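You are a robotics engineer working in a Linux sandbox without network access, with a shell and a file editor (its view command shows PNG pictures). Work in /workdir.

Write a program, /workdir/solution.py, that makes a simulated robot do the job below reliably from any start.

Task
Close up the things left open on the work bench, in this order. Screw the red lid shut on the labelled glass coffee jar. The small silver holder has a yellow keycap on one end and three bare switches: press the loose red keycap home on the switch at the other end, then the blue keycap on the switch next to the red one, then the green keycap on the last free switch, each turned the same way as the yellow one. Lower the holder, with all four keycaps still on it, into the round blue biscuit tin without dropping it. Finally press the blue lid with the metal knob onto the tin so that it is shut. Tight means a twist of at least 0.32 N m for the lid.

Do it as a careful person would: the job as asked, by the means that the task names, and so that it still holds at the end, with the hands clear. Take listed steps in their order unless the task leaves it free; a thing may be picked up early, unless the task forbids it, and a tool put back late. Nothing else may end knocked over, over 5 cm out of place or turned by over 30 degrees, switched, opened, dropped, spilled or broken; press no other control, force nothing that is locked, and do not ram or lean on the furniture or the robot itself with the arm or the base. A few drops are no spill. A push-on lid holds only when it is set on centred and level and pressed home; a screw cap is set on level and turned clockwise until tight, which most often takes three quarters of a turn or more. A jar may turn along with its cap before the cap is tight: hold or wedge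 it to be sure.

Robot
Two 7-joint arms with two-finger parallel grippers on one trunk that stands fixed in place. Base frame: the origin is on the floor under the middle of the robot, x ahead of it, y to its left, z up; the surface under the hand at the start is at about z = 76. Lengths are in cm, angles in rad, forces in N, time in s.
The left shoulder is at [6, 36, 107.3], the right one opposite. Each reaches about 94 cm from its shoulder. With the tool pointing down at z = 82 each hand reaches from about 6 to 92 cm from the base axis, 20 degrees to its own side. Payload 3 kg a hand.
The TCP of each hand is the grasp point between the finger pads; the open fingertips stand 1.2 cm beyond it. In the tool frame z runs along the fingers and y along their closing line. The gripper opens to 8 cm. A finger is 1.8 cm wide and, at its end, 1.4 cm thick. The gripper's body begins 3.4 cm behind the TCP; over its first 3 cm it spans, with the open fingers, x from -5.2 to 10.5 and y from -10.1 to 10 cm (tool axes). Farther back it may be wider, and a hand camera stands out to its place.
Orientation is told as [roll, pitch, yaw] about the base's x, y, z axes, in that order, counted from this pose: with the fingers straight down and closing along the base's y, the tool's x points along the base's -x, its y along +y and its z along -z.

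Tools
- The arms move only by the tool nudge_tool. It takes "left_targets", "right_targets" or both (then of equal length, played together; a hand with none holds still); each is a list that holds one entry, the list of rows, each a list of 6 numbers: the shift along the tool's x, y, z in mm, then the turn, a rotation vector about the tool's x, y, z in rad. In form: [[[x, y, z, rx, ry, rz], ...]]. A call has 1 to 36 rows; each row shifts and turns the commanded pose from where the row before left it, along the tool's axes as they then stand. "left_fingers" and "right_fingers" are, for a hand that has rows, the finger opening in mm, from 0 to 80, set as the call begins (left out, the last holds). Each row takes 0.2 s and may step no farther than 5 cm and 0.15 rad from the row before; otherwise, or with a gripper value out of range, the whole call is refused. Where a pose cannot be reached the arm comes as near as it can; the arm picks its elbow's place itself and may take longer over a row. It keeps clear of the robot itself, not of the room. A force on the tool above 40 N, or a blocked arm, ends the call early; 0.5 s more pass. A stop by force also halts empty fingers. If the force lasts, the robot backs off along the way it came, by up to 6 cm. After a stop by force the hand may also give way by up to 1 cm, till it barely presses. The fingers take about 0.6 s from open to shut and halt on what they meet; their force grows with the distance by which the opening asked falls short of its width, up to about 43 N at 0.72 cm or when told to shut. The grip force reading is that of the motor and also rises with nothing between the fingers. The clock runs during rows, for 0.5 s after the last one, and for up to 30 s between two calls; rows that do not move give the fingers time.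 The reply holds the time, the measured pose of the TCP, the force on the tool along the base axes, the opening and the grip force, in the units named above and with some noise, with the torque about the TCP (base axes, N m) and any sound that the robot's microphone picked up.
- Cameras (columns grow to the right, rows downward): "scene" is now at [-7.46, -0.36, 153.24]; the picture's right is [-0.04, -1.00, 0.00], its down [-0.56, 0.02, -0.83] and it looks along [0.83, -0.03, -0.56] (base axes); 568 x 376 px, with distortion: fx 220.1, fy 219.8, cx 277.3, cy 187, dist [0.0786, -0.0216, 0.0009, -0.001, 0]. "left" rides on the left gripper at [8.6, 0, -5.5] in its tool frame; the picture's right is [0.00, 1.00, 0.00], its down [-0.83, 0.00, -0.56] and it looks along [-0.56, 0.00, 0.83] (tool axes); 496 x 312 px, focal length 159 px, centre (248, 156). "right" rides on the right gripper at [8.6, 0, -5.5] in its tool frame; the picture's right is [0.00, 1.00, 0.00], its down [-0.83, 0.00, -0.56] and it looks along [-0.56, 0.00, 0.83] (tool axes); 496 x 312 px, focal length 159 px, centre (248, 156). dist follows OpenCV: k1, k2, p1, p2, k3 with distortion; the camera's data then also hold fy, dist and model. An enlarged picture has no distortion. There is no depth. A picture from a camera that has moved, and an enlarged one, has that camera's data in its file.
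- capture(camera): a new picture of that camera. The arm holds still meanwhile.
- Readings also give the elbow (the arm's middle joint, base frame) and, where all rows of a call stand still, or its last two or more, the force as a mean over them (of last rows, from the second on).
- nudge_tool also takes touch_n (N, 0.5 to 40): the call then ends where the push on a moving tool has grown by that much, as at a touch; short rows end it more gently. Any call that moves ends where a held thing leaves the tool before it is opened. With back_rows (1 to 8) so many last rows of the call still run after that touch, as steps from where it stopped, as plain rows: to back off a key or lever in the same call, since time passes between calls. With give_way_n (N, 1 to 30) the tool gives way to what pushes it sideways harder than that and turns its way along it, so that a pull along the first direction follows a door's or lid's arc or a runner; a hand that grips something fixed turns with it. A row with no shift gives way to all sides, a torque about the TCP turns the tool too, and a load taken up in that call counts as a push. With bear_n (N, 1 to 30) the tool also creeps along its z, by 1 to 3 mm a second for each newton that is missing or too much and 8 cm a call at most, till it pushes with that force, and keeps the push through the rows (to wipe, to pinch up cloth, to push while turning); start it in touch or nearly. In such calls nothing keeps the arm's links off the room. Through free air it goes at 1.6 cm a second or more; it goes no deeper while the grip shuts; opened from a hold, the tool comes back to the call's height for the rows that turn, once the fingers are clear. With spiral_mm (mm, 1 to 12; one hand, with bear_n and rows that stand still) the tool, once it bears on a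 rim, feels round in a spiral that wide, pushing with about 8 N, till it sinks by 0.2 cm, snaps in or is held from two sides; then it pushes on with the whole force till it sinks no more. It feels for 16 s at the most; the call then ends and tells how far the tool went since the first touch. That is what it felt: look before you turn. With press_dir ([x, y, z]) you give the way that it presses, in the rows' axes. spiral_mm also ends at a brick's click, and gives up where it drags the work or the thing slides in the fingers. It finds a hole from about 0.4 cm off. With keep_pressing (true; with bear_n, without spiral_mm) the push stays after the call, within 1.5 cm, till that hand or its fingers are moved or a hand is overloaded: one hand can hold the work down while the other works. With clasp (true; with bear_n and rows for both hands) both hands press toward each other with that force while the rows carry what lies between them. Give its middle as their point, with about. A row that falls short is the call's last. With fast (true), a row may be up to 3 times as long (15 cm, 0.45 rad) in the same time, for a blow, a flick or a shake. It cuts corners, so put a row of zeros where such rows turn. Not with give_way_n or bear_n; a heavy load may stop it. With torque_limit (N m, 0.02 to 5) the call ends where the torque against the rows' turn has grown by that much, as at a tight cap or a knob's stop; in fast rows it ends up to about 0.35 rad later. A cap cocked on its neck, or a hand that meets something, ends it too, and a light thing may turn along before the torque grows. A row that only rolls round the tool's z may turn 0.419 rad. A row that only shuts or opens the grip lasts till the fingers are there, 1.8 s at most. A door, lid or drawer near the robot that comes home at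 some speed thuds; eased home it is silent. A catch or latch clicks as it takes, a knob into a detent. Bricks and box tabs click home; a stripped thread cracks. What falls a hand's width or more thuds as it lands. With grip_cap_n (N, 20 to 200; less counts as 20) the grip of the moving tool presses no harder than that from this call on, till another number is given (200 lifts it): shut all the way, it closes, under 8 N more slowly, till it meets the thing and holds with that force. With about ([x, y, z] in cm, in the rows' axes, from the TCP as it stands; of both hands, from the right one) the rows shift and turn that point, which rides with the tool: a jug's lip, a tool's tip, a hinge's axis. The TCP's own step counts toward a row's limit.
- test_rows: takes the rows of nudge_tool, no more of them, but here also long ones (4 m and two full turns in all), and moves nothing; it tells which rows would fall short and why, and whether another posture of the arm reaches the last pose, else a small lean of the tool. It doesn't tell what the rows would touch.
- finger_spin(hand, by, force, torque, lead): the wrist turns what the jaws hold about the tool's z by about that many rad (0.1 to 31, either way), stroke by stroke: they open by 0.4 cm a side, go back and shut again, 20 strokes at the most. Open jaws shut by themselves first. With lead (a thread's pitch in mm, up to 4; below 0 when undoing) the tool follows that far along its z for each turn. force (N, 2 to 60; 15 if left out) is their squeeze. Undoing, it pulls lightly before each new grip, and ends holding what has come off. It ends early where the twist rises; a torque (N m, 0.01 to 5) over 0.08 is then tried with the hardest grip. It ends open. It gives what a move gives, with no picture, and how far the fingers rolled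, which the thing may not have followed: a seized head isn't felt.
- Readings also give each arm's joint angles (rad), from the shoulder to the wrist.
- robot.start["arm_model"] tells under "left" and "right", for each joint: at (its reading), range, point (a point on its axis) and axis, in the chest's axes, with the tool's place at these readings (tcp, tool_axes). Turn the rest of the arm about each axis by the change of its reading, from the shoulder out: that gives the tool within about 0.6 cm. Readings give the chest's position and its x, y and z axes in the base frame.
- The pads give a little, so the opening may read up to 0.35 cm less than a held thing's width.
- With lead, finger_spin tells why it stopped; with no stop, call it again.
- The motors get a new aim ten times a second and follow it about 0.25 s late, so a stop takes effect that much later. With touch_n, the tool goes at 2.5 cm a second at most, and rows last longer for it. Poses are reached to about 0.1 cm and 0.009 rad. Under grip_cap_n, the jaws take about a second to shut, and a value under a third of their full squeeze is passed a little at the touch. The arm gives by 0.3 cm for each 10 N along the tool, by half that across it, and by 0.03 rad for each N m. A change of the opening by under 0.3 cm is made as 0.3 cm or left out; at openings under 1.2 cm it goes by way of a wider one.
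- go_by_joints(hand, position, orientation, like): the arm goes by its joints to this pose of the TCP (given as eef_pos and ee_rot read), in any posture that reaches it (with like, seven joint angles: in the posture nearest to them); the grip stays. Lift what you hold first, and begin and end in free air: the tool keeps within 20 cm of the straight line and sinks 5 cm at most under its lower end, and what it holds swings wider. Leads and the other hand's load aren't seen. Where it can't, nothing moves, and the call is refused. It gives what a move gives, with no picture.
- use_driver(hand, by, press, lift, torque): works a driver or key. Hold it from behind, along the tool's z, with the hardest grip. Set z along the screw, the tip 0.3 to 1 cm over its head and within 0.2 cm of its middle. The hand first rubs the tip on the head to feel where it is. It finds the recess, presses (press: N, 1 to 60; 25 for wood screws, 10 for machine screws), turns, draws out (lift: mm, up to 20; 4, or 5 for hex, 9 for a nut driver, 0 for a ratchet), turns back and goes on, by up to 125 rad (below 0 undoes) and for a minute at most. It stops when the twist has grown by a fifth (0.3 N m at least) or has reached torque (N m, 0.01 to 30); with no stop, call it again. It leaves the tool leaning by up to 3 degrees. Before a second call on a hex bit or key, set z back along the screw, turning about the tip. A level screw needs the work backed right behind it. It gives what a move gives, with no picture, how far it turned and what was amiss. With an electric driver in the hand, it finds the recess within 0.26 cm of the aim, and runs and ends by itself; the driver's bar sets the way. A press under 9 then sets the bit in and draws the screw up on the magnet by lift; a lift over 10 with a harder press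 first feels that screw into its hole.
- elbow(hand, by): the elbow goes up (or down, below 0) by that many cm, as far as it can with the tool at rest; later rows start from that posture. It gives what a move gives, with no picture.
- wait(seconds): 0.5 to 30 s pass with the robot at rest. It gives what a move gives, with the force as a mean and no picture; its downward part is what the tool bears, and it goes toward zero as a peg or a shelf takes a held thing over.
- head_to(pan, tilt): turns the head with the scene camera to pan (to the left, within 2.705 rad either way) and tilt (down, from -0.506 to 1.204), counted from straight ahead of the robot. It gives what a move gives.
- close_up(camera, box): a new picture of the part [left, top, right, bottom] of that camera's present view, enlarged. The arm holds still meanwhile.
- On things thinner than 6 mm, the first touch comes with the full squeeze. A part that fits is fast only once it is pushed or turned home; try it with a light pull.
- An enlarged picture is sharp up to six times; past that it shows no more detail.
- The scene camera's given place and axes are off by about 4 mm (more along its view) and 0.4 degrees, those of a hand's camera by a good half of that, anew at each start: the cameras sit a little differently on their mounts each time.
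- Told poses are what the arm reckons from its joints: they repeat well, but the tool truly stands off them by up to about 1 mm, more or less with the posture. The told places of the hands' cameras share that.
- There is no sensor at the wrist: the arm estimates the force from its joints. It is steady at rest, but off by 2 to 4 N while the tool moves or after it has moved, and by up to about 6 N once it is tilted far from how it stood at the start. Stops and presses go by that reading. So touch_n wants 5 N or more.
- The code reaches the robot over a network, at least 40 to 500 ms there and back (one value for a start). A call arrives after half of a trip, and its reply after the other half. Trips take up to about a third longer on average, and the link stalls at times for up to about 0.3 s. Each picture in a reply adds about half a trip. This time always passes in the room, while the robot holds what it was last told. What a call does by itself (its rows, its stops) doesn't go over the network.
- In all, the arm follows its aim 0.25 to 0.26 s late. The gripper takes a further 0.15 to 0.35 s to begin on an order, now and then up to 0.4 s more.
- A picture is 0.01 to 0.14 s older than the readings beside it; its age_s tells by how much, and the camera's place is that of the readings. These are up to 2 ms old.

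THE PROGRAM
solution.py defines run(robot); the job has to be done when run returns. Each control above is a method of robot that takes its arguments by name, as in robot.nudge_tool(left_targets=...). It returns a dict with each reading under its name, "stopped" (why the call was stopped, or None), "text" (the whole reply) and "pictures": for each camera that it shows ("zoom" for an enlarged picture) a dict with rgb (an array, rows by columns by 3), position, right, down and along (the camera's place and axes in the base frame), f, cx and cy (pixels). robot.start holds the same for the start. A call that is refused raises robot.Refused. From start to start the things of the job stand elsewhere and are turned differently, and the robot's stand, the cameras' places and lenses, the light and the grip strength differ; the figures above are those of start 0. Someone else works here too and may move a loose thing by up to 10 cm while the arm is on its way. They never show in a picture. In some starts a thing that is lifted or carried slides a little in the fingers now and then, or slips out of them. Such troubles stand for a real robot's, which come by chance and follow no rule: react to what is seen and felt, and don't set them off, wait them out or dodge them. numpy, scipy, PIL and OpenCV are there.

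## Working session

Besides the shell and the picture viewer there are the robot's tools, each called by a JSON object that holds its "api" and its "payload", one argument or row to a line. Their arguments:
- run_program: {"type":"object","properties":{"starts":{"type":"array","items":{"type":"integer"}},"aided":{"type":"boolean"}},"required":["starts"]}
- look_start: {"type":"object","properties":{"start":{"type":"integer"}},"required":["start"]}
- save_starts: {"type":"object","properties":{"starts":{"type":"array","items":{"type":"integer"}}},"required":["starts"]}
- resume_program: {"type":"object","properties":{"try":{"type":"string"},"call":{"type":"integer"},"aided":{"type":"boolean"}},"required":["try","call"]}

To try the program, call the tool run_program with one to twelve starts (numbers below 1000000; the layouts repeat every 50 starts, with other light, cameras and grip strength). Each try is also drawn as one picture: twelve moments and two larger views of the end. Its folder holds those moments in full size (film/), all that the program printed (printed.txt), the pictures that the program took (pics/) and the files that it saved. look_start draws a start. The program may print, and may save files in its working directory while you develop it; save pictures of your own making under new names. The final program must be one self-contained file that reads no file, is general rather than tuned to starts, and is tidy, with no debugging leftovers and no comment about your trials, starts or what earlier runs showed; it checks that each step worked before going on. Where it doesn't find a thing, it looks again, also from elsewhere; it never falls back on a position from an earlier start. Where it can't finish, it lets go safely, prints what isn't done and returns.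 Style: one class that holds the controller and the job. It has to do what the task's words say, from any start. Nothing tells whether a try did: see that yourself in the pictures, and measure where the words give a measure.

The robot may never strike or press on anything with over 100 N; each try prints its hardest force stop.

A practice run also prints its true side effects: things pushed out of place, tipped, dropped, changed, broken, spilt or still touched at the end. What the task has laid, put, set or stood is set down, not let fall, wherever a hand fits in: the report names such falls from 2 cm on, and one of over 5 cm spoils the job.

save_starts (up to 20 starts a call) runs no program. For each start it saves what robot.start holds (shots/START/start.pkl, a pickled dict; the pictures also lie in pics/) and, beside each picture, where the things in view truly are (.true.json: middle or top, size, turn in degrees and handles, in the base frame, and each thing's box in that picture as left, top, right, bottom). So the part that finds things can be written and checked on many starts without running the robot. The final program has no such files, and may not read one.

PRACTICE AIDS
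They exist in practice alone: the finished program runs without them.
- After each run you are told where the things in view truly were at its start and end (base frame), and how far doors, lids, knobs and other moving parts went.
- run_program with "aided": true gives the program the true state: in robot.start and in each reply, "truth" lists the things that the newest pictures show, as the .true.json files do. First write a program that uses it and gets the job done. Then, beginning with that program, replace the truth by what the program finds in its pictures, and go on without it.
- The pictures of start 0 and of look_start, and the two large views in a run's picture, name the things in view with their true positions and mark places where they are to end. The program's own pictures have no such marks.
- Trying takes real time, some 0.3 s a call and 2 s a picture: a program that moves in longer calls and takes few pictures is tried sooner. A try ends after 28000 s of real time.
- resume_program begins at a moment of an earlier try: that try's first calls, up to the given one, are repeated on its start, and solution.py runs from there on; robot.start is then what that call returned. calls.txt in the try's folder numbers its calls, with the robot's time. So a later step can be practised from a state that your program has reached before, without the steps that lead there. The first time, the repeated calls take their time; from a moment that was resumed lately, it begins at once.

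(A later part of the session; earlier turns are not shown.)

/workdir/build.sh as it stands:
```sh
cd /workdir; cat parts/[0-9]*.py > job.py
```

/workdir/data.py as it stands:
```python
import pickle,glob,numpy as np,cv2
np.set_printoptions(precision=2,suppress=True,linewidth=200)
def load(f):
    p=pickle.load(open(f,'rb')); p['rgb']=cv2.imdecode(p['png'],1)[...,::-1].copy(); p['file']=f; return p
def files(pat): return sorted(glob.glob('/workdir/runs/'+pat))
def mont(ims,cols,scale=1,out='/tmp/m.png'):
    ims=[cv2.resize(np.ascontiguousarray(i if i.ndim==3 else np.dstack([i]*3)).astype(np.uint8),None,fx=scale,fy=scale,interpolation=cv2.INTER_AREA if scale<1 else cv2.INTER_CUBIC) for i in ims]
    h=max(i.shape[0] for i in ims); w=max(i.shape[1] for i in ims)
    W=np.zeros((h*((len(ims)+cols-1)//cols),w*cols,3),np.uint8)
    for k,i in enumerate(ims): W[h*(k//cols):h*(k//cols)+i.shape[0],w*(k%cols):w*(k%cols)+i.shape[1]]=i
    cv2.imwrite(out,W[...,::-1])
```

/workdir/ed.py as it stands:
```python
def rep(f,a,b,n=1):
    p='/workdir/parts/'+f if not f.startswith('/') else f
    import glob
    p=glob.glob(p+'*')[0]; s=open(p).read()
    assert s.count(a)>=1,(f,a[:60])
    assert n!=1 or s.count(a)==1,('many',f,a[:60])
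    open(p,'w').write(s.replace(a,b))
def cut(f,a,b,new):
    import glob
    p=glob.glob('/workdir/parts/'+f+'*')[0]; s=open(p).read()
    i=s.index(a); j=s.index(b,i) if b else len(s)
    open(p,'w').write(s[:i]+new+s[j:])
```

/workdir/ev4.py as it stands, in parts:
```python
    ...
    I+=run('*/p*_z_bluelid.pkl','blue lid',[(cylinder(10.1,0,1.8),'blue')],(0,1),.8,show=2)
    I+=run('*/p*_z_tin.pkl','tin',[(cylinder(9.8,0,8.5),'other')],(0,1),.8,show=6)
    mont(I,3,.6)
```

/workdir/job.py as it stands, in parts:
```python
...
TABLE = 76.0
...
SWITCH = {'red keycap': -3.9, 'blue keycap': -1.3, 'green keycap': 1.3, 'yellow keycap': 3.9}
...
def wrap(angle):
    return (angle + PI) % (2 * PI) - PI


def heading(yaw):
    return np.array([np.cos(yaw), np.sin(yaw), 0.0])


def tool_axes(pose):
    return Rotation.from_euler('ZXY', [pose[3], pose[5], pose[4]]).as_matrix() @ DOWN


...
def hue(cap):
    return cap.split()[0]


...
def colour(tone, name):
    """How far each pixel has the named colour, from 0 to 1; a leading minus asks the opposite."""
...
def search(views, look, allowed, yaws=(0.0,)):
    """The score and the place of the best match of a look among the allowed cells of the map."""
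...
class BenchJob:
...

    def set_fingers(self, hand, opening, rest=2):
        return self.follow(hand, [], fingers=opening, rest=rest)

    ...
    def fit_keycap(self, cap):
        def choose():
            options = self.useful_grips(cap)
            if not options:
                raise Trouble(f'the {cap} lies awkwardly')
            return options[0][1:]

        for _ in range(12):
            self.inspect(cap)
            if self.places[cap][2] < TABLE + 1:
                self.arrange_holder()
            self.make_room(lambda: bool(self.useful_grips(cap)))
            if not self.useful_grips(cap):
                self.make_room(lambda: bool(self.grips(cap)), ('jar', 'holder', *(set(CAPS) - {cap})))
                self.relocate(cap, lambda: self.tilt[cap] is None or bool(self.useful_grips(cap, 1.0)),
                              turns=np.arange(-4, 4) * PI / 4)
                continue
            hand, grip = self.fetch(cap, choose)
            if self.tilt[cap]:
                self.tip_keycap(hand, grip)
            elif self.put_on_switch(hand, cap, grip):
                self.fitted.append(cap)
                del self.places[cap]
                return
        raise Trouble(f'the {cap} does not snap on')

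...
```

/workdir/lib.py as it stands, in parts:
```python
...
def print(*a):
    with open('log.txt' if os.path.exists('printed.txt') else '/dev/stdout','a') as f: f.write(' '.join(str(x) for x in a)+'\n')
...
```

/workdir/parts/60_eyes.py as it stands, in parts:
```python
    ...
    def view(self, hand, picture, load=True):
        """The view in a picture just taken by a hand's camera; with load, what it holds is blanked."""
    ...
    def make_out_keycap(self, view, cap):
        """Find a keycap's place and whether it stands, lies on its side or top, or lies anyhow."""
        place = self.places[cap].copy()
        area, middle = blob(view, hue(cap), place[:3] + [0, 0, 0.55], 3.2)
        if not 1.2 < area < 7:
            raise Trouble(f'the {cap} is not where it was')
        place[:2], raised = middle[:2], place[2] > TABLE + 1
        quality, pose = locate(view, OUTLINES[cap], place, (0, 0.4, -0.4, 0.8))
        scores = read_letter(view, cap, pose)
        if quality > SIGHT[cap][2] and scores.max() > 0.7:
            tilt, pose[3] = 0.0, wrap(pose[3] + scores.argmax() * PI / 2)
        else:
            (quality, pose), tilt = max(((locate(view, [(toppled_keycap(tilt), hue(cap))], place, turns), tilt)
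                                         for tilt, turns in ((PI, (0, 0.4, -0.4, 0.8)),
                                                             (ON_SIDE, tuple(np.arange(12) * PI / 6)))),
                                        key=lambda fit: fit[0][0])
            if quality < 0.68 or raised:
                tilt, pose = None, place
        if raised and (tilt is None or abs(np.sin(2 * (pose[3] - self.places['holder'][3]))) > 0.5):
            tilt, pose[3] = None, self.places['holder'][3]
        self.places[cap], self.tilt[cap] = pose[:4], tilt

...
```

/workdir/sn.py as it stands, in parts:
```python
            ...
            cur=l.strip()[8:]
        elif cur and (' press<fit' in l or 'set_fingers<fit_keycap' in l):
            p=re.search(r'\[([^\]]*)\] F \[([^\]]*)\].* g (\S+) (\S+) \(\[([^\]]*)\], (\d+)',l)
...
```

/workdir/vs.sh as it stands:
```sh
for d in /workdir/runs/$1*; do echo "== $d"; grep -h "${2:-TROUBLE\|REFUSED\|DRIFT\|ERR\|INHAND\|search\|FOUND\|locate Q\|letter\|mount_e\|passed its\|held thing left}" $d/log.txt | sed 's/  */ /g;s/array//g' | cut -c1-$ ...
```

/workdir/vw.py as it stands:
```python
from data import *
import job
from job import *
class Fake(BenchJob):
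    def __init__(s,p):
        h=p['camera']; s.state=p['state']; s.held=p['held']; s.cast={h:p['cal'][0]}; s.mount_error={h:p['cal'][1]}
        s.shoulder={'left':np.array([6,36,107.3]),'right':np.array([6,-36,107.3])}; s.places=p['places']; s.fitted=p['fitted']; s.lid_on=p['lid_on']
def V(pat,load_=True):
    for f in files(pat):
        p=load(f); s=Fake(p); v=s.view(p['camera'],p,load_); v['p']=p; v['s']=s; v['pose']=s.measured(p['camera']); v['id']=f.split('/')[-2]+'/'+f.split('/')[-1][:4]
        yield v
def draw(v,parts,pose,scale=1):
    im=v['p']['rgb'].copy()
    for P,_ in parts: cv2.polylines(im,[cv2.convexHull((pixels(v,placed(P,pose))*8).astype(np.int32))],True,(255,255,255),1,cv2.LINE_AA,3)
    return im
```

```bash
cd /workdir && cat > /tmp/e.py <<'EOF'
import sys; sys.path.insert(0,'/workdir')
from ed import *
rep('60',"""        place[:2], raised = middle[:2], place[2] > TABLE + 1
""","""        place[:2], raised = middle[:2], place[2] > TABLE + 1
        for neighbour in set(SWITCH) - {cap} if raised else ():
            view['tone'][ndimage.binary_dilation(colour(view['tone'], hue(neighbour)) > 0.5, iterations=4)] = np.nan
""")
EOF
python3 /tmp/e.py && sh build.sh && cat > /tmp/a.py <<'EOF'
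import sys; sys.path.insert(0,'/workdir')
from vw import *
for n in (192,194,227,230,265,268):
    for v in V('036_start5/p%03d*'%n):
        s=v['s']; s.tilt={}; s.make_out_keycap(v,'blue keycap'); print(n,s.places['blue keycap'],s.tilt)
EOF
python3 /tmp/a.py
```

```text
192 [65.96  9.66 77.92  3.03] {'blue keycap': 0.0}
194 [65.9   9.66 77.92  3.03] {'blue keycap': 0.0}
227 [65.97  9.63 77.92  3.03] {'blue keycap': 0.0}
230 [65.97  9.65 77.92  3.04] {'blue keycap': 0.0}
265 [65.96  9.61 77.92  3.03] {'blue keycap': 0.0}
268 [65.98  9.65 77.92  3.04] {'blue keycap': 0.0}
```

{"api": "run_program", "payload": {
  "starts": [8,18,9,12,13,16,19,20,22,24,26,27],
  "aided": true
}}

```text
start 8: the program ran to its end; ended at 542 s after 274 calls; force stops 0; side effects: none; picture: runs/037_start8/film.png
truly, at the start (base frame, cm): coffee jar middle [40.8, 29.8, 84.1], turned 144.0 degrees; keycap holder middle [67.0, 7.9, 77.0], turned -157.0 degrees; biscuit tin middle [65.0, -22.0, 80.2], turned -90.0 degrees; microfibre cloth middle [90.9, 32.4, 127.0], its own corners [[77.4, 49.3, 122.8], [77.9, 17.1, 122.3], [106.2, 16.1, 127.4], [106.4, 48.5, 127.3]], 94% lying open; test button middle [70.0, 31.2, 78.1], slid to -0.0 (shut 0.0, open 0.2); cell tester middle [70.0, 29.0, 77.8], turned -90.0 degrees; charger switch middle [72.0, 41.6, 78.9], turned to 10.0 degrees (shut 10.0, open -10.0); notebook middle [93.8, -24.1, 127.6], turned -93.0 degrees; red keycap middle [64.0, 15.0, 76.5], turned 0.0 degrees; blue keycap middle [56.0, 15.0, 76.5], turned 0.0 degrees; yellow keycap middle [63.4, 6.3, 78.5], turned -157.0 degrees; lid middle [44.0, 19.0, 77.3], turned -90.0 degrees; cell charger middle [77.0, 45.0, 78.1], turned -90.0 degrees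; rechargeable cell middle [86.2, 28.9, 76.9], turned 7.0 degrees; rechargeable cell middle [85.9, 31.8, 76.9], turned 7.0 degrees; rechargeable cell middle [86.6, 26.0, 76.9], turned 7.0 degrees
truly, at the end (base frame, cm): coffee jar middle [41.0, 29.8, 84.1], turned 134.0 degrees; keycap holder middle [62.6, -25.4, 77.4], turned 136.0 degrees; biscuit tin middle [65.5, -21.7, 80.2], turned -90.0 degrees; cross screwdriver middle [40.0, -60.0, 77.5], turned -90.0 degrees; lid middle [41.0, 29.8, 91.3], turned 14.0 degrees; game controller middle [50.9, -57.0, 78.2], turned -90.0 degrees
truly, parts that move: test button slides from 0 (shut) to 2 (open) mm: -0 at the start, -0 to -0 on the way, -0 at the end; charger switch turns from 10 (shut) to -10 (open) degrees: 10 at the start, 10 to 10 on the way, 10 at the end; spare blue thumb stick turns from 0 (shut) to 22 (open) degrees: 0 at the start, 0 to 0 on the way, 0 at the end; spare orange thumb stick turns from 0 (shut) to 22 (open) degrees: 0 at the start, 0 to 0 on the way, 0 at the end; spare direction pad slides from 0 (shut) to 2 (open) mm: -0 at the start, -0 to -0 on the way, -0 at the end; spare back bumper slides from 0 (shut) to 1 (open) mm: -0 at the start, -0 to -0 on the way, -0 at the end; spare next bumper slides from 0 (shut) to 1 (open) mm: -0 at the start, -0 to -0 on the way, -0 at the end; kitchen scale tare button slides from 0 (shut) to 2 (open) mm: -0 at the start, -0 to -0 on the way, -0 at the end

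start 18: the program ran to its end; ended at 663 s after 300 calls; force stops 1, the hardest at 40 N; side effects: none; picture: runs/037_start18/film.png
truly, at the start (base frame, cm): coffee jar middle [40.3, 29.4, 84.1], turned 66.0 degrees; keycap holder middle [68.8, -2.7, 77.0], turned -86.0 degrees; biscuit tin middle [65.0, -22.0, 80.2], turned -90.0 degrees; blue keycap middle [56.0, 15.0, 76.5], turned 0.0 degrees; red keycap middle [64.0, 15.0, 76.5], turned 0.0 degrees; test button middle [70.0, 31.2, 78.1], slid to -0.0 (shut 0.0, open 0.2); cell tester middle [70.0, 29.0, 77.8], turned -90.0 degrees; yellow keycap middle [69.0, -6.6, 78.5], turned -86.0 degrees; lid middle [44.0, 19.0, 77.3], turned -90.0 degrees; green keycap middle [64.0, -5.0, 76.5], turned 0.0 degrees; controller dock middle [84.0, -31.0, 78.1], turned -90.0 degrees; notebook middle [93.8, -24.1, 127.6], turned -93.0 degrees; charger switch middle [72.0, 41.6, 78.9], turned to 10.0 degrees (shut 10.0, open -10.0); lid middle [45.5, -11.0, 77.7], turned -90.0 degrees; ramekin middle [89.0, -15.5, 78.3], turned -90.0 degrees; spray bottle trigger middle [102.5, -13.9, 98.5], turned to -0.0 degrees (shut 0.0, open 20.0)
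truly, at the end (base frame, cm): coffee jar middle [41.8, 29.4, 84.1], turned 44.0 degrees; keycap holder middle [62.8, -25.2, 77.4], turned -46.0 degrees; biscuit tin middle [65.5, -21.5, 80.2], turned -90.0 degrees; cross screwdriver middle [40.0, -60.0, 77.5], turned -90.0 degrees; lid middle [41.7, 29.4, 91.3], turned 1.0 degrees; game controller middle [50.9, -57.0, 78.2], turned -90.0 degrees
truly, parts that move: test button slides from 0 (shut) to 2 (open) mm: -0 at the start, -0 to -0 on the way, -0 at the end; charger switch turns from 10 (shut) to -10 (open) degrees: 10 at the start, 10 to 10 on the way, 10 at the end; spray bottle trigger turns from 0 (shut) to 20 (open) degrees: -0 at the start, -0 to -0 on the way, -0 at the end; spare blue thumb stick turns from 0 (shut) to 22 (open) degrees: 0 at the start, 0 to 0 on the way, 0 at the end; spare direction pad slides from 0 (shut) to 2 (open) mm: -0 at the start, -0 to -0 on the way, -0 at the end; spare controller home button slides from 0 (shut) to 2 (open) mm: -0 at the start, -0 to -0 on the way, -0 at the end; spare back bumper slides from 0 (shut) to 1 (open) mm: -0 at the start, -0 to -0 on the way, -0 at the end; spare next bumper slides from 0 (shut) to 1 (open) mm: -0 at the start, -0 to -0 on the way, -0 at the end

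start 9: the program ran to its end; ended at 562 s after 298 calls; force stops 0; side effects: none; picture: runs/037_start9/film.png
truly, at the start (base frame, cm): coffee jar middle [63.4, 38.5, 84.1], turned 48.0 degrees; keycap holder middle [69.1, 3.8, 77.0], turned 20.0 degrees; biscuit tin middle [70.0, -27.0, 80.2], turned -90.0 degrees; lid middle [49.0, 14.0, 77.3], turned -90.0 degrees; blue keycap middle [61.0, 10.0, 76.5], turned 0.0 degrees; red keycap middle [69.0, 10.0, 76.5], turned 0.0 degrees; lid middle [50.5, -16.0, 77.7], turned -90.0 degrees; cell tester middle [75.0, 24.0, 77.8], turned -90.0 degrees; yellow keycap middle [72.8, 5.1, 78.5], turned 20.0 degrees; charger switch middle [77.0, 36.6, 78.9], turned to 10.0 degrees (shut 10.0, open -10.0); green keycap middle [69.0, -10.0, 76.5], turned 0.0 degrees
truly, at the end (base frame, cm): coffee jar middle [63.5, 38.5, 84.1], turned 33.0 degrees; keycap holder middle [73.6, -25.4, 77.4], turned 105.0 degrees; biscuit tin middle [69.6, -27.2, 80.2], turned -90.0 degrees; cross screwdriver middle [45.0, -65.0, 77.5], turned -90.0 degrees; game controller middle [55.9, -62.0, 78.2], turned -90.0 degrees; lid middle [63.5, 38.5, 91.3], turned 85.0 degrees
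truly, parts that move: charger switch turns from 10 (shut) to -10 (open) degrees: 10 at the start, 10 to 10 on the way, 10 at the end; spare blue thumb stick turns from 0 (shut) to 22 (open) degrees: 0 at the start, 0 to 0 on the way, 0 at the end; spare orange thumb stick turns from 0 (shut) to 22 (open) degrees: 0 at the start, 0 to 0 on the way, 0 at the end; spare direction pad slides from 0 (shut) to 2 (open) mm: -0 at the start, -0 to -0 on the way, -0 at the end; spare back bumper slides from 0 (shut) to 1 (open) mm: -0 at the start, -0 to -0 on the way, -0 at the end; test button slides from 0 (shut) to 2 (open) mm: -0 at the start, -0 to -0 on the way, -0 at the end; tester bay spring slides from 0 (shut) to 3 (open) mm: -0 at the start, -0 to -0 on the way, -0 at the end; charger bay two spring slides from 0 (shut) to 3 (open) mm: -0 at the start, -0 to -0 on the way, -0 at the end

start 12: the program ran to its end; ended at 512 s after 267 calls; force stops 0; side effects: none; picture: runs/037_start12/film.png
truly, at the start (base frame, cm): coffee jar middle [57.5, 27.9, 84.1], turned 160.0 degrees; keycap holder middle [66.8, 3.3, 77.0], turned -5.0 degrees; biscuit tin middle [65.0, -27.0, 80.2], turned -90.0 degrees; lid middle [45.5, -16.0, 77.7], turned -90.0 degrees; microfibre cloth middle [90.9, 27.4, 127.0], its own corners [[77.4, 44.3, 122.8], [77.9, 12.1, 122.3], [106.2, 11.1, 127.4], [106.4, 43.5, 127.3]], 94% lying open; lid middle [44.0, 14.0, 77.3], turned -90.0 degrees; spare direction pad middle [53.1, -57.1, 80.3], slid to -0.0 (shut 0.0, open 0.2); spare blue thumb stick middle [52.2, -59.0, 81.1], turned to 0.0 degrees (shut 0.0, open 22.0); blue keycap middle [56.0, 10.0, 76.5], turned 0.0 degrees; cell tester middle [70.0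, 24.0, 77.8], turned -90.0 degrees; red keycap middle [64.0, 10.0, 76.5], turned 0.0 degrees; green keycap middle [64.0, -10.0, 76.5], turned 0.0 degrees; charger switch middle [72.0, 36.6, 78.9], turned to 10.0 degrees (shut 10.0, open -10.0); game controller middle [50.9, -62.0, 78.2], turned -90.0 degrees; spare orange thumb stick middle [52.2, -64.7, 81.1], turned to 0.0 degrees (shut 0.0, open 22.0)
truly, at the end (base frame, cm): coffee jar middle [57.6, 28.0, 84.1], turned 149.0 degrees; keycap holder middle [68.6, -25.3, 77.4], turned 105.0 degrees; biscuit tin middle [64.7, -27.2, 80.2], turned -90.0 degrees; cross screwdriver middle [40.0, -65.0, 77.5], turned -90.0 degrees; game controller middle [50.9, -62.0, 78.2], turned -90.0 degrees; lid middle [57.6, 28.0, 91.3], turned 78.0 degrees; sticky notes middle [63.5, 62.0, 76.5], turned -85.0 degrees
truly, parts that move: spare direction pad slides from 0 (shut) to 2 (open) mm: -0 at the start, -0 to -0 on the way, -0 at the end; spare blue thumb stick turns from 0 (shut) to 22 (open) degrees: 0 at the start, 0 to 0 on the way, 0 at the end; charger switch turns from 10 (shut) to -10 (open) degrees: 10 at the start, 10 to 10 on the way, 10 at the end; spare orange thumb stick turns from 0 (shut) to 22 (open) degrees: 0 at the start, 0 to 0 on the way, 0 at the end; kitchen scale tare button slides from 0 (shut) to 2 (open) mm: -0 at the start, -0 to -0 on the way, -0 at the end; test button slides from 0 (shut) to 2 (open) mm: -0 at the start, -0 to -0 on the way, -0 at the end; spare back bumper slides from 0 (shut) to 1 (open) mm: -0 at the start, -0 to -0 on the way, -0 at the end; spare brake trigger slides from 0 (shut) to 4 (open) mm: -0 at the start, -0 to -0 on the way, -0 at the end

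start 13: the program ran to its end; ended at 596 s after 329 calls; force stops 0; side effects: none; picture: runs/037_start13/film.png
truly, at the start (base frame, cm): coffee jar middle [46.0, 35.8, 84.1], turned -40.0 degrees; keycap holder middle [69.6, 11.9, 77.0], turned -139.0 degrees; biscuit tin middle [70.0, -17.0, 80.2], turned -90.0 degrees; lid middle [49.0, 24.0, 77.3], turned -90.0 degrees; notebook middle [98.8, -19.1, 127.6], turned -93.0 degrees; blue keycap middle [61.0, 20.0, 76.5], turned 0.0 degrees; red keycap middle [69.0, 20.0, 76.5], turned 0.0 degrees; yellow keycap middle [66.7, 9.3, 78.5], turned -139.0 degrees; test button middle [75.0, 36.2, 78.1], slid to -0.0 (shut 0.0, open 0.2); cell tester middle [75.0, 34.0, 77.8], turned -90.0 degrees; spare direction pad middle [58.1, -47.1, 80.3], slid to -0.0 (shut 0.0, open 0.2); lid middle [50.5, -6.0, 77.7], turned -90.0 degrees; spare back bumper middle [60.5, -48.0, 79.8], slid to -0.0 (shut 0.0, open 0.1); spare blue thumb stick middle [57.2, -48.9, 81.1], turned to 0.0 degrees (shut 0.0, open 22.0); green keycap middle [69.0, 0.0, 76.5], turned 0.0 degrees; controller dock middle [89.0, -26.0, 78.1], turned -90.0 degrees
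truly, at the end (base frame, cm): coffee jar middle [46.2, 36.1, 84.1], turned -54.0 degrees; keycap holder middle [73.2, -14.5, 77.4], turned -58.0 degrees; biscuit tin middle [69.6, -17.3, 80.2], turned -90.0 degrees; lid middle [46.2, 36.1, 91.4], turned 20.0 degrees; cross screwdriver middle [45.0, -55.0, 77.5], turned -90.0 degrees; spare orange thumb stick middle [57.2, -54.6, 81.1], turned to 0.0 degrees (shut 0.0, open 22.0); spare blue thumb stick middle [57.2, -48.9, 81.1], turned to 0.0 degrees (shut 0.0, open 22.0); game controller middle [55.9, -52.0, 78.2], turned -90.0 degrees; spare direction pad middle [58.1, -47.1, 80.3], slid to -0.0 (shut 0.0, open 0.2)
truly, parts that move: test button slides from 0 (shut) to 2 (open) mm: -0 at the start, -0 to -0 on the way, -0 at the end; spare direction pad slides from 0 (shut) to 2 (open) mm: -0 at the start, -0 to -0 on the way, -0 at the end; spare back bumper slides from 0 (shut) to 1 (open) mm: -0 at the start, -0 to -0 on the way, -0 at the end; spare blue thumb stick turns from 0 (shut) to 22 (open) degrees: 0 at the start, 0 to 0 on the way, 0 at the end; spare orange thumb stick turns from 0 (shut) to 22 (open) degrees: 0 at the start, 0 to 0 on the way, 0 at the end; spare next bumper slides from 0 (shut) to 1 (open) mm: -0 at the start, -0 to -0 on the way, -0 at the end; spare brake trigger slides from 0 (shut) to 4 (open) mm: -0 at the start, -0 to -0 on the way, -0 at the end; charger switch turns from 10 (shut) to -10 (open) degrees: 10 at the start, 10 to 10 on the way, 10 at the end

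start 16: the program ran to its end; ended at 592 s after 320 calls; force stops 0; side effects: none; picture: runs/037_start16/film.png
truly, at the start (base frame, cm): coffee jar middle [50.7, 41.5, 84.1], turned -30.0 degrees; keycap holder middle [69.5, 8.3, 77.0], turned -98.0 degrees; biscuit tin middle [65.0, -27.0, 80.2], turned -90.0 degrees; notebook middle [93.8, -29.1, 127.6], turned -93.0 degrees; lid middle [44.0, 14.0, 77.3], turned -90.0 degrees; test button middle [70.0, 26.2, 78.1], slid to -0.0 (shut 0.0, open 0.2); blue keycap middle [56.0, 10.0, 76.5], turned 0.0 degrees; cell tester middle [70.0, 24.0, 77.8], turned -90.0 degrees; red keycap middle [64.0, 10.0, 76.5], turned 0.0 degrees; green keycap middle [64.0, -10.0, 76.5], turned 0.0 degrees; charger switch middle [72.0, 36.6, 78.9], turned to 10.0 degrees (shut 10.0, open -10.0); yellow keycap middle [69.0, 4.4, 78.5], turned -98.0 degrees; microfibre cloth middle [90.9, 27.4, 127.0], its own corners [[77.4, 44.3, 122.8], [77.9, 12.1, 122.3], [106.2, 11.1, 127.4], [106.4, 43.5, 127.3]], 94% lying open; lid middle [45.5, -16.0, 77.7], turned -90.0 degrees; power bank box middle [87.8, -0.6, 136.5], turned -69.0 degrees; spray bottle trigger middle [102.5, -18.9, 98.5], turned to -0.0 degrees (shut 0.0, open 20.0)
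truly, at the end (base frame, cm): coffee jar middle [50.8, 41.7, 84.1], turned -45.0 degrees; keycap holder middle [68.5, -25.2, 77.4], turned -75.0 degrees; biscuit tin middle [64.6, -27.2, 80.2], turned -90.0 degrees; lid middle [50.8, 41.7, 91.3], turned 90.0 degrees; cross screwdriver middle [40.0, -65.0, 77.5], turned -90.0 degrees; spare blue thumb stick middle [52.2, -59.0, 81.1], turned to 0.0 degrees (shut 0.0, open 22.0); spare orange thumb stick middle [52.2, -64.7, 81.1], turned to 0.0 degrees (shut 0.0, open 22.0); spare direction pad middle [53.1, -57.1, 80.3], slid to -0.0 (shut 0.0, open 0.2); game controller middle [50.9, -62.0, 78.2], turned -90.0 degrees; kitchen scale tare button middle [63.4, -62.5, 77.9], slid to -0.0 (shut 0.0, open 0.2); sticky notes middle [63.5, 62.0, 76.5], turned -85.0 degrees
truly, parts that move: test button slides from 0 (shut) to 2 (open) mm: -0 at the start, -0 to -0 on the way, -0 at the end; charger switch turns from 10 (shut) to -10 (open) degrees: 10 at the start, 10 to 10 on the way, 10 at the end; spray bottle trigger turns from 0 (shut) to 20 (open) degrees: -0 at the start, -0 to -0 on the way, -0 at the end; spare blue thumb stick turns from 0 (shut) to 22 (open) degrees: 0 at the start, 0 to 0 on the way, 0 at the end; spare orange thumb stick turns from 0 (shut) to 22 (open) degrees: 0 at the start, 0 to 0 on the way, 0 at the end; spare direction pad slides from 0 (shut) to 2 (open) mm: -0 at the start, -0 to -0 on the way, -0 at the end; spare back bumper slides from 0 (shut) to 1 (open) mm: -0 at the start, -0 to -0 on the way, -0 at the end; spare brake trigger slides from 0 (shut) to 4 (open) mm: -0 at the start, -0 to -0 on the way, -0 at the end

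start 19: the program ran to its end; ended at 521 s after 253 calls; force stops 0; side effects: none; picture: runs/037_start19/film.png
truly, at the start (base frame, cm): coffee jar middle [58.5, 30.6, 84.1], turned -165.0 degrees; keycap holder middle [68.8, 7.3, 77.0], turned 15.0 degrees; biscuit tin middle [70.0, -22.0, 80.2], turned -90.0 degrees; lid middle [50.5, -11.0, 77.7], turned -90.0 degrees; lid middle [49.0, 19.0, 77.3], turned -90.0 degrees; blue keycap middle [61.0, 15.0, 76.5], turned 0.0 degrees; red keycap middle [69.0, 15.0, 76.5], turned 0.0 degrees; yellow keycap middle [72.6, 8.3, 78.5], turned 15.0 degrees; spare direction pad middle [58.1, -52.1, 80.3], slid to -0.0 (shut 0.0, open 0.2); spare blue thumb stick middle [57.2, -54.0, 81.1], turned to 0.0 degrees (shut 0.0, open 22.0); spare back bumper middle [60.5, -53.0, 79.8], slid to -0.0 (shut 0.0, open 0.1); microfibre cloth middle [95.9, 32.4, 127.0], its own corners [[82.4, 49.3, 122.8], [82.9, 17.1, 122.3], [111.2, 16.1, 127.4], [111.4, 48.5, 127.3]], 94% lying open; cell tester middle [75.0, 29.0, 77.8], turned -90.0 degrees; green keycap middle [69.0, -5.0, 76.5], turned 0.0 degrees; power bank box middle [92.8, 4.4, 136.5], turned -69.0 degrees; game controller middle [55.9, -57.0, 78.2], turned -90.0 degrees
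truly, at the end (base frame, cm): coffee jar middle [58.8, 30.7, 84.1], turned 175.0 degrees; keycap holder middle [73.3, -19.5, 77.4], turned 122.0 degrees; biscuit tin middle [69.6, -22.3, 80.2], turned -90.0 degrees; cross screwdriver middle [45.0, -60.0, 77.5], turned -90.0 degrees; game controller middle [55.9, -57.0, 78.2], turned -90.0 degrees; lid middle [58.8, 30.7, 91.3], turned 71.0 degrees
truly, parts that move: spare direction pad slides from 0 (shut) to 2 (open) mm: -0 at the start, -0 to -0 on the way, -0 at the end; spare blue thumb stick turns from 0 (shut) to 22 (open) degrees: 0 at the start, 0 to 0 on the way, 0 at the end; spare back bumper slides from 0 (shut) to 1 (open) mm: -0 at the start, -0 to -0 on the way, -0 at the end; spare orange thumb stick turns from 0 (shut) to 22 (open) degrees: 0 at the start, 0 to 0 on the way, 0 at the end; charger switch turns from 10 (shut) to -10 (open) degrees: 10 at the start, 10 to 10 on the way, 10 at the end; test button slides from 0 (shut) to 2 (open) mm: -0 at the start, -0 to -0 on the way, -0 at the end; tester bay spring slides from 0 (shut) to 3 (open) mm: -0 at the start, -0 to -0 on the way, -0 at the end; left dock contact slides from 0 (shut) to 2 (open) mm: -0 at the start, -0 to -0 on the way, -0 at the end

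start 20: the program ran to its end; ended at 522 s after 282 calls; force stops 0; side effects: none; picture: runs/037_start20/film.png
truly, at the start (base frame, cm): coffee jar middle [55.9, 42.8, 84.1], turned 139.0 degrees; keycap holder middle [65.4, 12.0, 77.0], turned 14.0 degrees; biscuit tin middle [70.0, -17.0, 80.2], turned -90.0 degrees; lid middle [50.5, -6.0, 77.7], turned -90.0 degrees; green keycap middle [69.0, 0.0, 76.5], turned 0.0 degrees; lid middle [49.0, 24.0, 77.3], turned -90.0 degrees; blue keycap middle [61.0, 20.0, 76.5], turned 0.0 degrees; microfibre cloth middle [95.9, 37.4, 127.0], its own corners [[82.4, 54.3, 122.8], [82.9, 22.1, 122.3], [111.2, 21.1, 127.4], [111.4, 53.5, 127.3]], 94% lying open; spare direction pad middle [58.1, -47.1, 80.3], slid to -0.0 (shut 0.0, open 0.2); yellow keycap middle [69.2, 12.9, 78.5], turned 14.0 degrees; red keycap middle [69.0, 20.0, 76.5], turned 0.0 degrees; spare blue thumb stick middle [57.2, -49.0, 81.1], turned to 0.0 degrees (shut 0.0, open 22.0); spare back bumper middle [60.5, -48.0, 79.8], slid to -0.0 (shut 0.0, open 0.1); test button middle [75.0, 36.2, 78.1], slid to -0.0 (shut 0.0, open 0.2); cell tester middle [75.0, 34.0, 77.8], turned -90.0 degrees; power bank box middle [92.8, 9.4, 136.5], turned -69.0 degrees
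truly, at the end (base frame, cm): coffee jar middle [56.2, 42.7, 84.1], turned 116.0 degrees; keycap holder middle [67.6, -20.6, 77.4], turned -44.0 degrees; biscuit tin middle [70.6, -16.8, 80.2], turned -90.0 degrees; lid middle [56.2, 42.7, 91.3], turned 82.0 degrees; cross screwdriver middle [45.0, -55.0, 77.5], turned -90.0 degrees; game controller middle [55.9, -52.0, 78.2], turned -90.0 degrees
truly, parts that move: spare direction pad slides from 0 (shut) to 2 (open) mm: -0 at the start, -0 to -0 on the way, -0 at the end; spare blue thumb stick turns from 0 (shut) to 22 (open) degrees: 0 at the start, 0 to 0 on the way, 0 at the end; spare back bumper slides from 0 (shut) to 1 (open) mm: -0 at the start, -0 to -0 on the way, -0 at the end; test button slides from 0 (shut) to 2 (open) mm: -0 at the start, -0 to -0 on the way, -0 at the end; spare orange thumb stick turns from 0 (shut) to 22 (open) degrees: 0 at the start, 0 to 0 on the way, 0 at the end; charger switch turns from 10 (shut) to -10 (open) degrees: 10 at the start, 10 to 10 on the way, 10 at the end; kitchen scale tare button slides from 0 (shut) to 2 (open) mm: -0 at the start, -0 to -0 on the way, -0 at the end; spare next bumper slides from 0 (shut) to 1 (open) mm: -0 at the start, -0 to -0 on the way, -0 at the end

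start 22: the program ran to its end; ended at 586 s after 327 calls; force stops 0; side effects: none; picture: runs/037_start22/film.png
truly, at the start (base frame, cm): coffee jar middle [50.2, 37.9, 84.1], turned 21.0 degrees; keycap holder middle [71.4, 7.4, 77.0], turned 6.0 degrees; biscuit tin middle [70.0, -17.0, 80.2], turned -90.0 degrees; lid middle [49.0, 24.0, 77.3], turned -90.0 degrees; lid middle [50.5, -6.0, 77.7], turned -90.0 degrees; green keycap middle [69.0, 0.0, 76.5], turned 0.0 degrees; blue keycap middle [61.0, 20.0, 76.5], turned 0.0 degrees; notebook middle [98.8, -19.1, 127.6], turned -93.0 degrees; test button middle [75.0, 36.2, 78.1], slid to -0.0 (shut 0.0, open 0.2); yellow keycap middle [75.3, 7.8, 78.5], turned 6.0 degrees; cell tester middle [75.0, 34.0, 77.8], turned -90.0 degrees; red keycap middle [69.0, 20.0, 76.5], turned 0.0 degrees; charger switch middle [77.0, 46.6, 78.9], turned to 10.0 degrees (shut 10.0, open -10.0); controller dock middle [89.0, -26.0, 78.1], turned -90.0 degrees; microfibre cloth middle [95.9, 37.4, 127.0], its own corners [[82.4, 54.3, 122.8], [82.9, 22.1, 122.3], [111.2, 21.2, 127.4], [111.4, 53.5, 127.3]], 94% lying open; power bank box middle [92.8, 9.4, 136.5], turned -69.0 degrees
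truly, at the end (base frame, cm): coffee jar middle [48.6, 37.9, 84.1], turned 10.0 degrees; keycap holder middle [73.0, -14.5, 77.4], turned 121.0 degrees; biscuit tin middle [69.6, -17.2, 80.2], turned -90.0 degrees; lid middle [48.6, 37.9, 91.4], turned 42.0 degrees; cross screwdriver middle [45.0, -55.0, 77.5], turned -90.0 degrees; game controller middle [55.9, -52.0, 78.2], turned -90.0 degrees
truly, parts that move: test button slides from 0 (shut) to 2 (open) mm: -0 at the start, -0 to -0 on the way, -0 at the end; charger switch turns from 10 (shut) to -10 (open) degrees: 10 at the start, 10 to 10 on the way, 10 at the end; spare orange thumb stick turns from 0 (shut) to 22 (open) degrees: 0 at the start, 0 to 0 on the way, 0 at the end; spare blue thumb stick turns from 0 (shut) to 22 (open) degrees: 0 at the start, 0 to 0 on the way, 0 at the end; spare direction pad slides from 0 (shut) to 2 (open) mm: -0 at the start, -0 to -0 on the way, -0 at the end; spare next bumper slides from 0 (shut) to 1 (open) mm: -0 at the start, -0 to -0 on the way, -0 at the end; spare back bumper slides from 0 (shut) to 1 (open) mm: -0 at the start, -0 to -0 on the way, -0 at the end; spare throttle trigger slides from 0 (shut) to 4 (open) mm: -0 at the start, -0 to -0 on the way, -0 at the end

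start 24: the program ran to its end; ended at 655 s after 339 calls; force stops 0; side effects: none; picture: runs/037_start24/film.png
truly, at the start (base frame, cm): coffee jar middle [51.1, 37.0, 84.1], turned -43.0 degrees; keycap holder middle [63.9, 4.6, 77.0], turned 15.0 degrees; biscuit tin middle [70.0, -22.0, 80.2], turned -90.0 degrees; lid middle [50.5, -11.0, 77.7], turned -90.0 degrees; lid middle [49.0, 19.0, 77.3], turned -90.0 degrees; green keycap middle [69.0, -5.0, 76.5], turned 0.0 degrees; blue keycap middle [61.0, 15.0, 76.5], turned 0.0 degrees; yellow keycap middle [67.7, 5.6, 78.5], turned 15.0 degrees; test button middle [75.0, 31.2, 78.1], slid to -0.0 (shut 0.0, open 0.2); cell tester middle [75.0, 29.0, 77.8], turned -90.0 degrees; red keycap middle [69.0, 15.0, 76.5], turned 0.0 degrees; charger switch middle [77.0, 41.6, 78.9], turned to 10.0 degrees (shut 10.0, open -10.0); spare direction pad middle [58.1, -52.1, 80.3], slid to -0.0 (shut 0.0, open 0.2); notebook middle [98.8, -24.1, 127.6], turned -93.0 degrees
truly, at the end (base frame, cm): coffee jar middle [51.2, 37.0, 84.1], turned -55.0 degrees; keycap holder middle [73.0, -19.6, 77.4], turned 119.0 degrees; biscuit tin middle [69.6, -22.3, 80.2], turned -92.0 degrees; lid middle [51.2, 37.0, 91.3], turned 87.0 degrees; cross screwdriver middle [45.0, -60.0, 77.5], turned -90.0 degrees; spare blue thumb stick middle [57.2, -54.0, 81.1], turned to 0.0 degrees (shut 0.0, open 22.0); spare orange thumb stick middle [57.2, -59.7, 81.1], turned to 0.0 degrees (shut 0.0, open 22.0); game controller middle [55.9, -57.0, 78.2], turned -90.0 degrees
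truly, parts that move: test button slides from 0 (shut) to 2 (open) mm: -0 at the start, -0 to -0 on the way, -0 at the end; charger switch turns from 10 (shut) to -10 (open) degrees: 10 at the start, 10 to 10 on the way, 10 at the end; spare direction pad slides from 0 (shut) to 2 (open) mm: -0 at the start, -0 to -0 on the way, -0 at the end; spare blue thumb stick turns from 0 (shut) to 22 (open) degrees: 0 at the start, 0 to 0 on the way, 0 at the end; spare orange thumb stick turns from 0 (shut) to 22 (open) degrees: 0 at the start, 0 to 0 on the way, 0 at the end; spare back bumper slides from 0 (shut) to 1 (open) mm: -0 at the start, -0 to -0 on the way, -0 at the end; tester bay spring slides from 0 (shut) to 3 (open) mm: -0 at the start, -0 to -0 on the way, -0 at the end; spray bottle trigger turns from 0 (shut) to 20 (open) degrees: -0 at the start, -0 to -0 on the way, -0 at the end

start 26: the program ran to its end; ended at 515 s after 279 calls; force stops 0; side effects: none; picture: runs/037_start26/film.png
truly, at the start (base frame, cm): coffee jar middle [59.5, 45.5, 84.1], turned 164.0 degrees; keycap holder middle [69.0, 3.3, 77.0], turned -41.0 degrees; biscuit tin middle [70.0, -22.0, 80.2], turned -90.0 degrees; lid middle [50.5, -11.0, 77.7], turned -90.0 degrees; lid middle [49.0, 19.0, 77.3], turned -90.0 degrees; blue keycap middle [61.0, 15.0, 76.5], turned 0.0 degrees; green keycap middle [69.0, -5.0, 76.5], turned 0.0 degrees; yellow keycap middle [71.9, 0.7, 78.5], turned -41.0 degrees; red keycap middle [69.0, 15.0, 76.5], turned 0.0 degrees; cell tester middle [75.0, 29.0, 77.8], turned -90.0 degrees; notebook middle [98.8, -24.1, 127.6], turned -93.0 degrees; microfibre cloth middle [95.9, 32.4, 127.0], its own corners [[82.4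, 49.3, 122.8], [82.9, 17.1, 122.3], [111.2, 16.1, 127.4], [111.4, 48.5, 127.3]], 94% lying open
truly, at the end (base frame, cm): coffee jar middle [59.5, 45.5, 84.1], turned 143.0 degrees; keycap holder middle [73.2, -19.6, 77.4], turned 120.0 degrees; biscuit tin middle [69.8, -22.2, 80.2], turned -91.0 degrees; lid middle [59.5, 45.5, 91.3], turned 86.0 degrees; cross screwdriver middle [45.0, -60.0, 77.5], turned -90.0 degrees; spare orange thumb stick middle [57.2, -59.7, 81.1], turned to 0.0 degrees (shut 0.0, open 22.0); game controller middle [55.9, -57.0, 78.2], turned -90.0 degrees
truly, parts that move: spare blue thumb stick turns from 0 (shut) to 22 (open) degrees: 0 at the start, 0 to 0 on the way, 0 at the end; spare orange thumb stick turns from 0 (shut) to 22 (open) degrees: 0 at the start, 0 to 0 on the way, 0 at the end; spare direction pad slides from 0 (shut) to 2 (open) mm: -0 at the start, -0 to -0 on the way, -0 at the end; spare back bumper slides from 0 (shut) to 1 (open) mm: -0 at the start, -0 to -0 on the way, -0 at the end; charger switch turns from 10 (shut) to -10 (open) degrees: 10 at the start, 10 to 10 on the way, 10 at the end; test button slides from 0 (shut) to 2 (open) mm: -0 at the start, -0 to -0 on the way, -0 at the end; tester bay spring slides from 0 (shut) to 3 (open) mm: -0 at the start, -0 to -0 on the way, -0 at the end; left dock contact slides from 0 (shut) to 2 (open) mm: -0 at the start, -0 to -0 on the way, -0 at the end

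start 27: the program ran to its end; ended at 745 s after 423 calls; force stops 0; side effects: none; picture: runs/037_start27/film.png
truly, at the start (base frame, cm): coffee jar middle [53.6, 49.8, 84.1], turned 72.0 degrees; keycap holder middle [68.0, 9.3, 77.0], turned 171.0 degrees; biscuit tin middle [65.0, -17.0, 80.2], turned -90.0 degrees; lid middle [45.5, -6.0, 77.7], turned -90.0 degrees; lid middle [44.0, 24.0, 77.3], turned -90.0 degrees; green keycap middle [64.0, 0.0, 76.5], turned 0.0 degrees; blue keycap middle [56.0, 20.0, 76.5], turned 0.0 degrees; yellow keycap middle [64.2, 9.9, 78.5], turned 171.0 degrees; red keycap middle [64.0, 20.0, 76.5], turned 0.0 degrees; test button middle [70.0, 36.2, 78.1], slid to -0.0 (shut 0.0, open 0.2); cell tester middle [70.0, 34.0, 77.8], turned -90.0 degrees
truly, at the end (base frame, cm): coffee jar middle [53.7, 49.7, 84.1], turned 56.0 degrees; keycap holder middle [62.7, -20.4, 77.4], turned 135.0 degrees; biscuit tin middle [65.6, -16.6, 80.2], turned -90.0 degrees; lid middle [53.7, 49.7, 91.3], turned 95.0 degrees; cross screwdriver middle [40.0, -55.0, 77.5], turned -90.0 degrees; spare orange thumb stick middle [52.2, -54.7, 81.1], turned to 0.0 degrees (shut 0.0, open 22.0); spare blue thumb stick middle [52.2, -49.0, 81.1], turned to 0.0 degrees (shut 0.0, open 22.0); game controller middle [50.9, -52.0, 78.2], turned -90.0 degrees; spare direction pad middle [53.1, -47.1, 80.3], slid to -0.0 (shut 0.0, open 0.2); kitchen scale tare button middle [63.4, -52.5, 77.9], slid to -0.0 (shut 0.0, open 0.2)
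truly, parts that move: test button slides from 0 (shut) to 2 (open) mm: -0 at the start, -0 to -0 on the way, -0 at the end; spare orange thumb stick turns from 0 (shut) to 22 (open) degrees: 0 at the start, 0 to 0 on the way, 0 at the end; spare blue thumb stick turns from 0 (shut) to 22 (open) degrees: 0 at the start, 0 to 0 on the way, 0 at the end; spare direction pad slides from 0 (shut) to 2 (open) mm: -0 at the start, -0 to -0 on the way, -0 at the end; spare next bumper slides from 0 (shut) to 1 (open) mm: -0 at the start, -0 to -0 on the way, -0 at the end; spare back bumper slides from 0 (shut) to 1 (open) mm: -0 at the start, -0 to -0 on the way, -0 at the end; kitchen scale tare button slides from 0 (shut) to 2 (open) mm: -0 at the start, -0 to -0 on the way, -0 at the end; charger switch turns from 10 (shut) to -10 (open) degrees: 10 at the start, 10 to 10 on the way, 10 at the end
```

```bash
cd /workdir && cat > chk.py <<'EOF'
"""independent check of runs from the logged truth"""
import sys,re,glob
from data import *
from job import tool_axes,heading,wrap
for d in sorted(glob.glob('/workdir/runs/'+sys.argv[1]+'*')):
    L=open(d+'/log.txt').read().split('\n'); out=[d.split('/')[-1]]
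    fs=sorted(glob.glob(d+'/p*_z_tin.pkl'))
    if fs:
        T=pickle.load(open(fs[-1],'rb'))['truth']
        if 'holder' in T and 'yellow keycap' in T:
            H=T['holder']; u=heading(np.radians(H['yaw']))
            for c in ('red','blue','green','yellow'):
                t=T.get(c+' keycap')
                out.append('%s %.1f/%.1f/%d'%(c[0],np.subtract(t['centre'],H['centre'])@u,t['centre'][2]-H['centre'][2],np.degrees(wrap(np.radians(t['yaw']-T['yellow keycap']['yaw'])))) if t else c+'?')
            out.append('Htilt %s'%H['tilt'])
    tz=[re.search(r'Tz (\S+)',l).group(1) for l in L if 'twist_tight<' in l and 'stopped' in l and 'set_fingers' not in l]
    out.append('Tz '+','.join(tz)); out.append('snaps %d'%sum('heard: snap' in l for l in L))
    out.append('presses %d'%sum('put_on_switch' in l and 'set_fingers<' in l for l in L)); out.append('putback %d'%sum('lower<put_back' in l for l in L))
    out.append('other '+str(set(re.findall(r'heard: (?!snap)[^\']*',' '.join(L)))))
    prev=None
    for l in L:
        m=re.match(r'\s*(\d+)\s+\S+ ([lr]) (\S+) \[(.*?)\].* g (\S+) \S+ \(\[(.*?)\], (\d+)\)',l)
        if m:
            pose=np.array(m[4].split(),float); o=tool_axes(pose).T@(np.array(m[6].split(','),float)-pose[:3])
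            if prev is not None and np.linalg.norm(o-prev[0])>.3 and not re.search('lower|pack_holder|press|coax|run_lid',m[3].split('<')[0]): out.append('\n    slide %s %s %s -> %s tilt %s->%s g %s'%(m[1],m[3],prev[0],o,prev[1],m[7],m[5]))
            prev=(o,m[7])
        elif re.match(r'\s*\d+\s+\S+ [lr] ',l): prev=None
    print(*out)
EOF
python3 chk.py 036; python3 chk.py 037;  sh vs.sh 037 'TROUBLE\|REFUSED\|DRIFT\|passed its' 200 8 | grep -v ==
```

```text
036_start1 r -3.9/1.5/0 b -1.3/1.5/0 g 1.3/1.5/-4 y 4.0/1.5/0 Htilt 0 Tz 0.18,0.12 snaps 4 presses 3 putback 3 other set()
036_start17 r -3.9/1.5/0 b -1.3/1.5/0 g 1.3/1.5/0 y 3.9/1.5/0 Htilt 0 Tz -0.04,-0.12 snaps 4 presses 3 putback 5 other set()
036_start18 Tz  snaps 0 presses 0 putback 0 other set()
036_start2 r -3.9/1.5/0 b -1.4/1.5/0 g 1.3/1.5/-6 y 3.9/1.5/0 Htilt 0 Tz -0.19,-0.11 snaps 4 presses 3 putback 5 other set()
036_start21 r -3.9/1.5/0 b -1.3/1.5/0 g 1.3/1.5/0 y 3.9/1.5/0 Htilt 0 Tz -0.12,-0.17 snaps 4 presses 3 putback 2 other set()
036_start23 r -4.0/1.5/0 b -1.3/1.5/0 g 1.3/1.5/0 y 3.9/1.5/0 Htilt 0 Tz 0.03,0.11 snaps 4 presses 4 putback 11 other set()
036_start25 r -4.0/1.5/0 b -1.3/1.5/0 g 1.3/1.5/-2 y 3.9/1.5/0 Htilt 0 Tz -0.47,-0.31 snaps 4 presses 3 putback 5 other set()
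036_start4 r -3.8/1.5/0 b -1.3/1.5/-2 g 1.3/1.5/0 y 3.9/1.5/0 Htilt 0 Tz -0.15,-0.13 snaps 4 presses 3 putback 3 other set()
036_start5 r -3.9/1.5/0 b -1.3/1.5/0 g 1.3/1.5/0 y 3.8/1.5/0 Htilt 0 Tz 0.04,-0.11 snaps 4 presses 4 putback 2 other set()
036_start6 r -3.8/1.5/0 b -1.2/1.5/0 g 1.4/1.5/0 y 3.9/1.5/0 Htilt 0 Tz 0.09,0.13 snaps 4 presses 3 putback 2 other set()
036_start7 r -3.9/1.5/0 b -1.3/1.5/0 g 1.3/1.5/0 y 3.9/1.5/0 Htilt 0 Tz -0.23,0.09 snaps 4 presses 3 putback 3 other set()
036_start8 Tz  snaps 0 presses 0 putback 0 other set()
037_start12 r -4.0/1.5/6 b -1.4/1.5/2 g 1.2/1.5/0 y 3.8/1.5/0 Htilt 0 Tz 0.14,0.0,-0.03 snaps 4 presses 3 putback 2 other set()
037_start13 r -3.9/1.5/0 b -1.3/1.5/0 g 1.3/1.5/0 y 3.9/1.5/0 Htilt 0 Tz 0.13,-0.27 snaps 4 presses 3 putback 6 other set()
037_start16 r -3.9/1.5/0 b -1.4/1.5/0 g 1.3/1.5/0 y 3.9/1.5/0 Htilt 0 Tz 0.01,-0.08 snaps 4 presses 3 putback 3 other set()
037_start18 r -3.9/1.5/0 b -1.3/1.5/0 g 1.3/1.5/0 y 3.9/1.5/0 Htilt 0 Tz 0.06,-0.16,0.19 snaps 4 presses 3 putback 2 other set()
037_start19 r -4.0/1.5/0 b -1.3/1.5/0 g 1.3/1.5/0 y 3.9/1.5/0 Htilt 0 Tz -0.2,-0.15 snaps 4 presses 3 putback 1 other set()
037_start20 r -4.0/1.5/0 b -1.3/1.5/0 g 1.3/1.5/0 y 3.9/1.5/0 Htilt 0 Tz -0.07,0.15 snaps 4 presses 3 putback 2 other set()
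037_start22 r -3.9/1.5/2 b -1.3/1.5/2 g 1.3/1.5/0 y 3.9/1.5/0 Htilt 0 Tz -0.56,-0.09 snaps 4 presses 3 putback 6 other set()
037_start24 r -3.8/1.5/-2 b -1.3/1.5/0 g 1.4/1.5/0 y 4.0/1.5/0 Htilt 0 Tz 0.01,-0.07 snaps 4 presses 3 putback 7 other set()
037_start26 r -3.8/1.5/-4 b -1.3/1.5/0 g 1.4/1.5/0 y 3.9/1.5/0 Htilt 0 Tz -0.18,-0.02 snaps 4 presses 3 putback 2 other set()
037_start27 r -3.9/1.5/0 b -1.3/1.5/0 g 1.3/1.5/0 y 3.9/1.5/0 Htilt 0 Tz 0.09,-0.05,0.11 snaps 4 presses 4 putback 9 other set()
037_start8 r -4.0/1.5/0 b -1.3/1.5/0 g 1.3/1.5/0 y 3.9/1.5/0 Htilt 0 Tz 0.01,0.02 snaps 4 presses 3 putback 2 other set()
037_start9 r -3.9/1.5/0 b -1.3/1.5/0 g 1.4/1.5/-2 y 3.9/1.5/0 Htilt 0 Tz 0.18,0.25 snaps 4 presses 3 putback 2 other set()
DRIFT holder [72.9, -14.5, 78.1] -60.0 -> [73.3, -14.4, 77.4] -58.0 tilt 0
245 532.7 l set_fingers<pinch_keycap<take [62.41 -1.97 77.24 0.07 0. 0. ] F [1.2, -0.6, -0.6] Tz -0.03 g 1.66 7.8 ['stopped in row 2 (left hand): the force on the tool passed its limit at 40 N (the re
DRIFT holder [62.9, -25.2, 78.2] -45.0 -> [62.7, -25.4, 77.4] -47.0 tilt 0
DRIFT holder [73.0, -19.4, 78.1] 120.0 -> [73.4, -19.5, 77.4] 122.0 tilt 0
DRIFT holder [68.0, -20.4, 78.1] -45.0 -> [67.6, -20.4, 77.4] -44.0 tilt 0
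DRIFT green keycap [63.8, -0.1, 76.5] 46.0 -> [63.4, -0.8, 76.5] 79.0 tilt 0
DRIFT holder [62.9, -20.3, 78.2] 135.0 -> [62.6, -20.4, 77.4] 136.0 tilt 0
```

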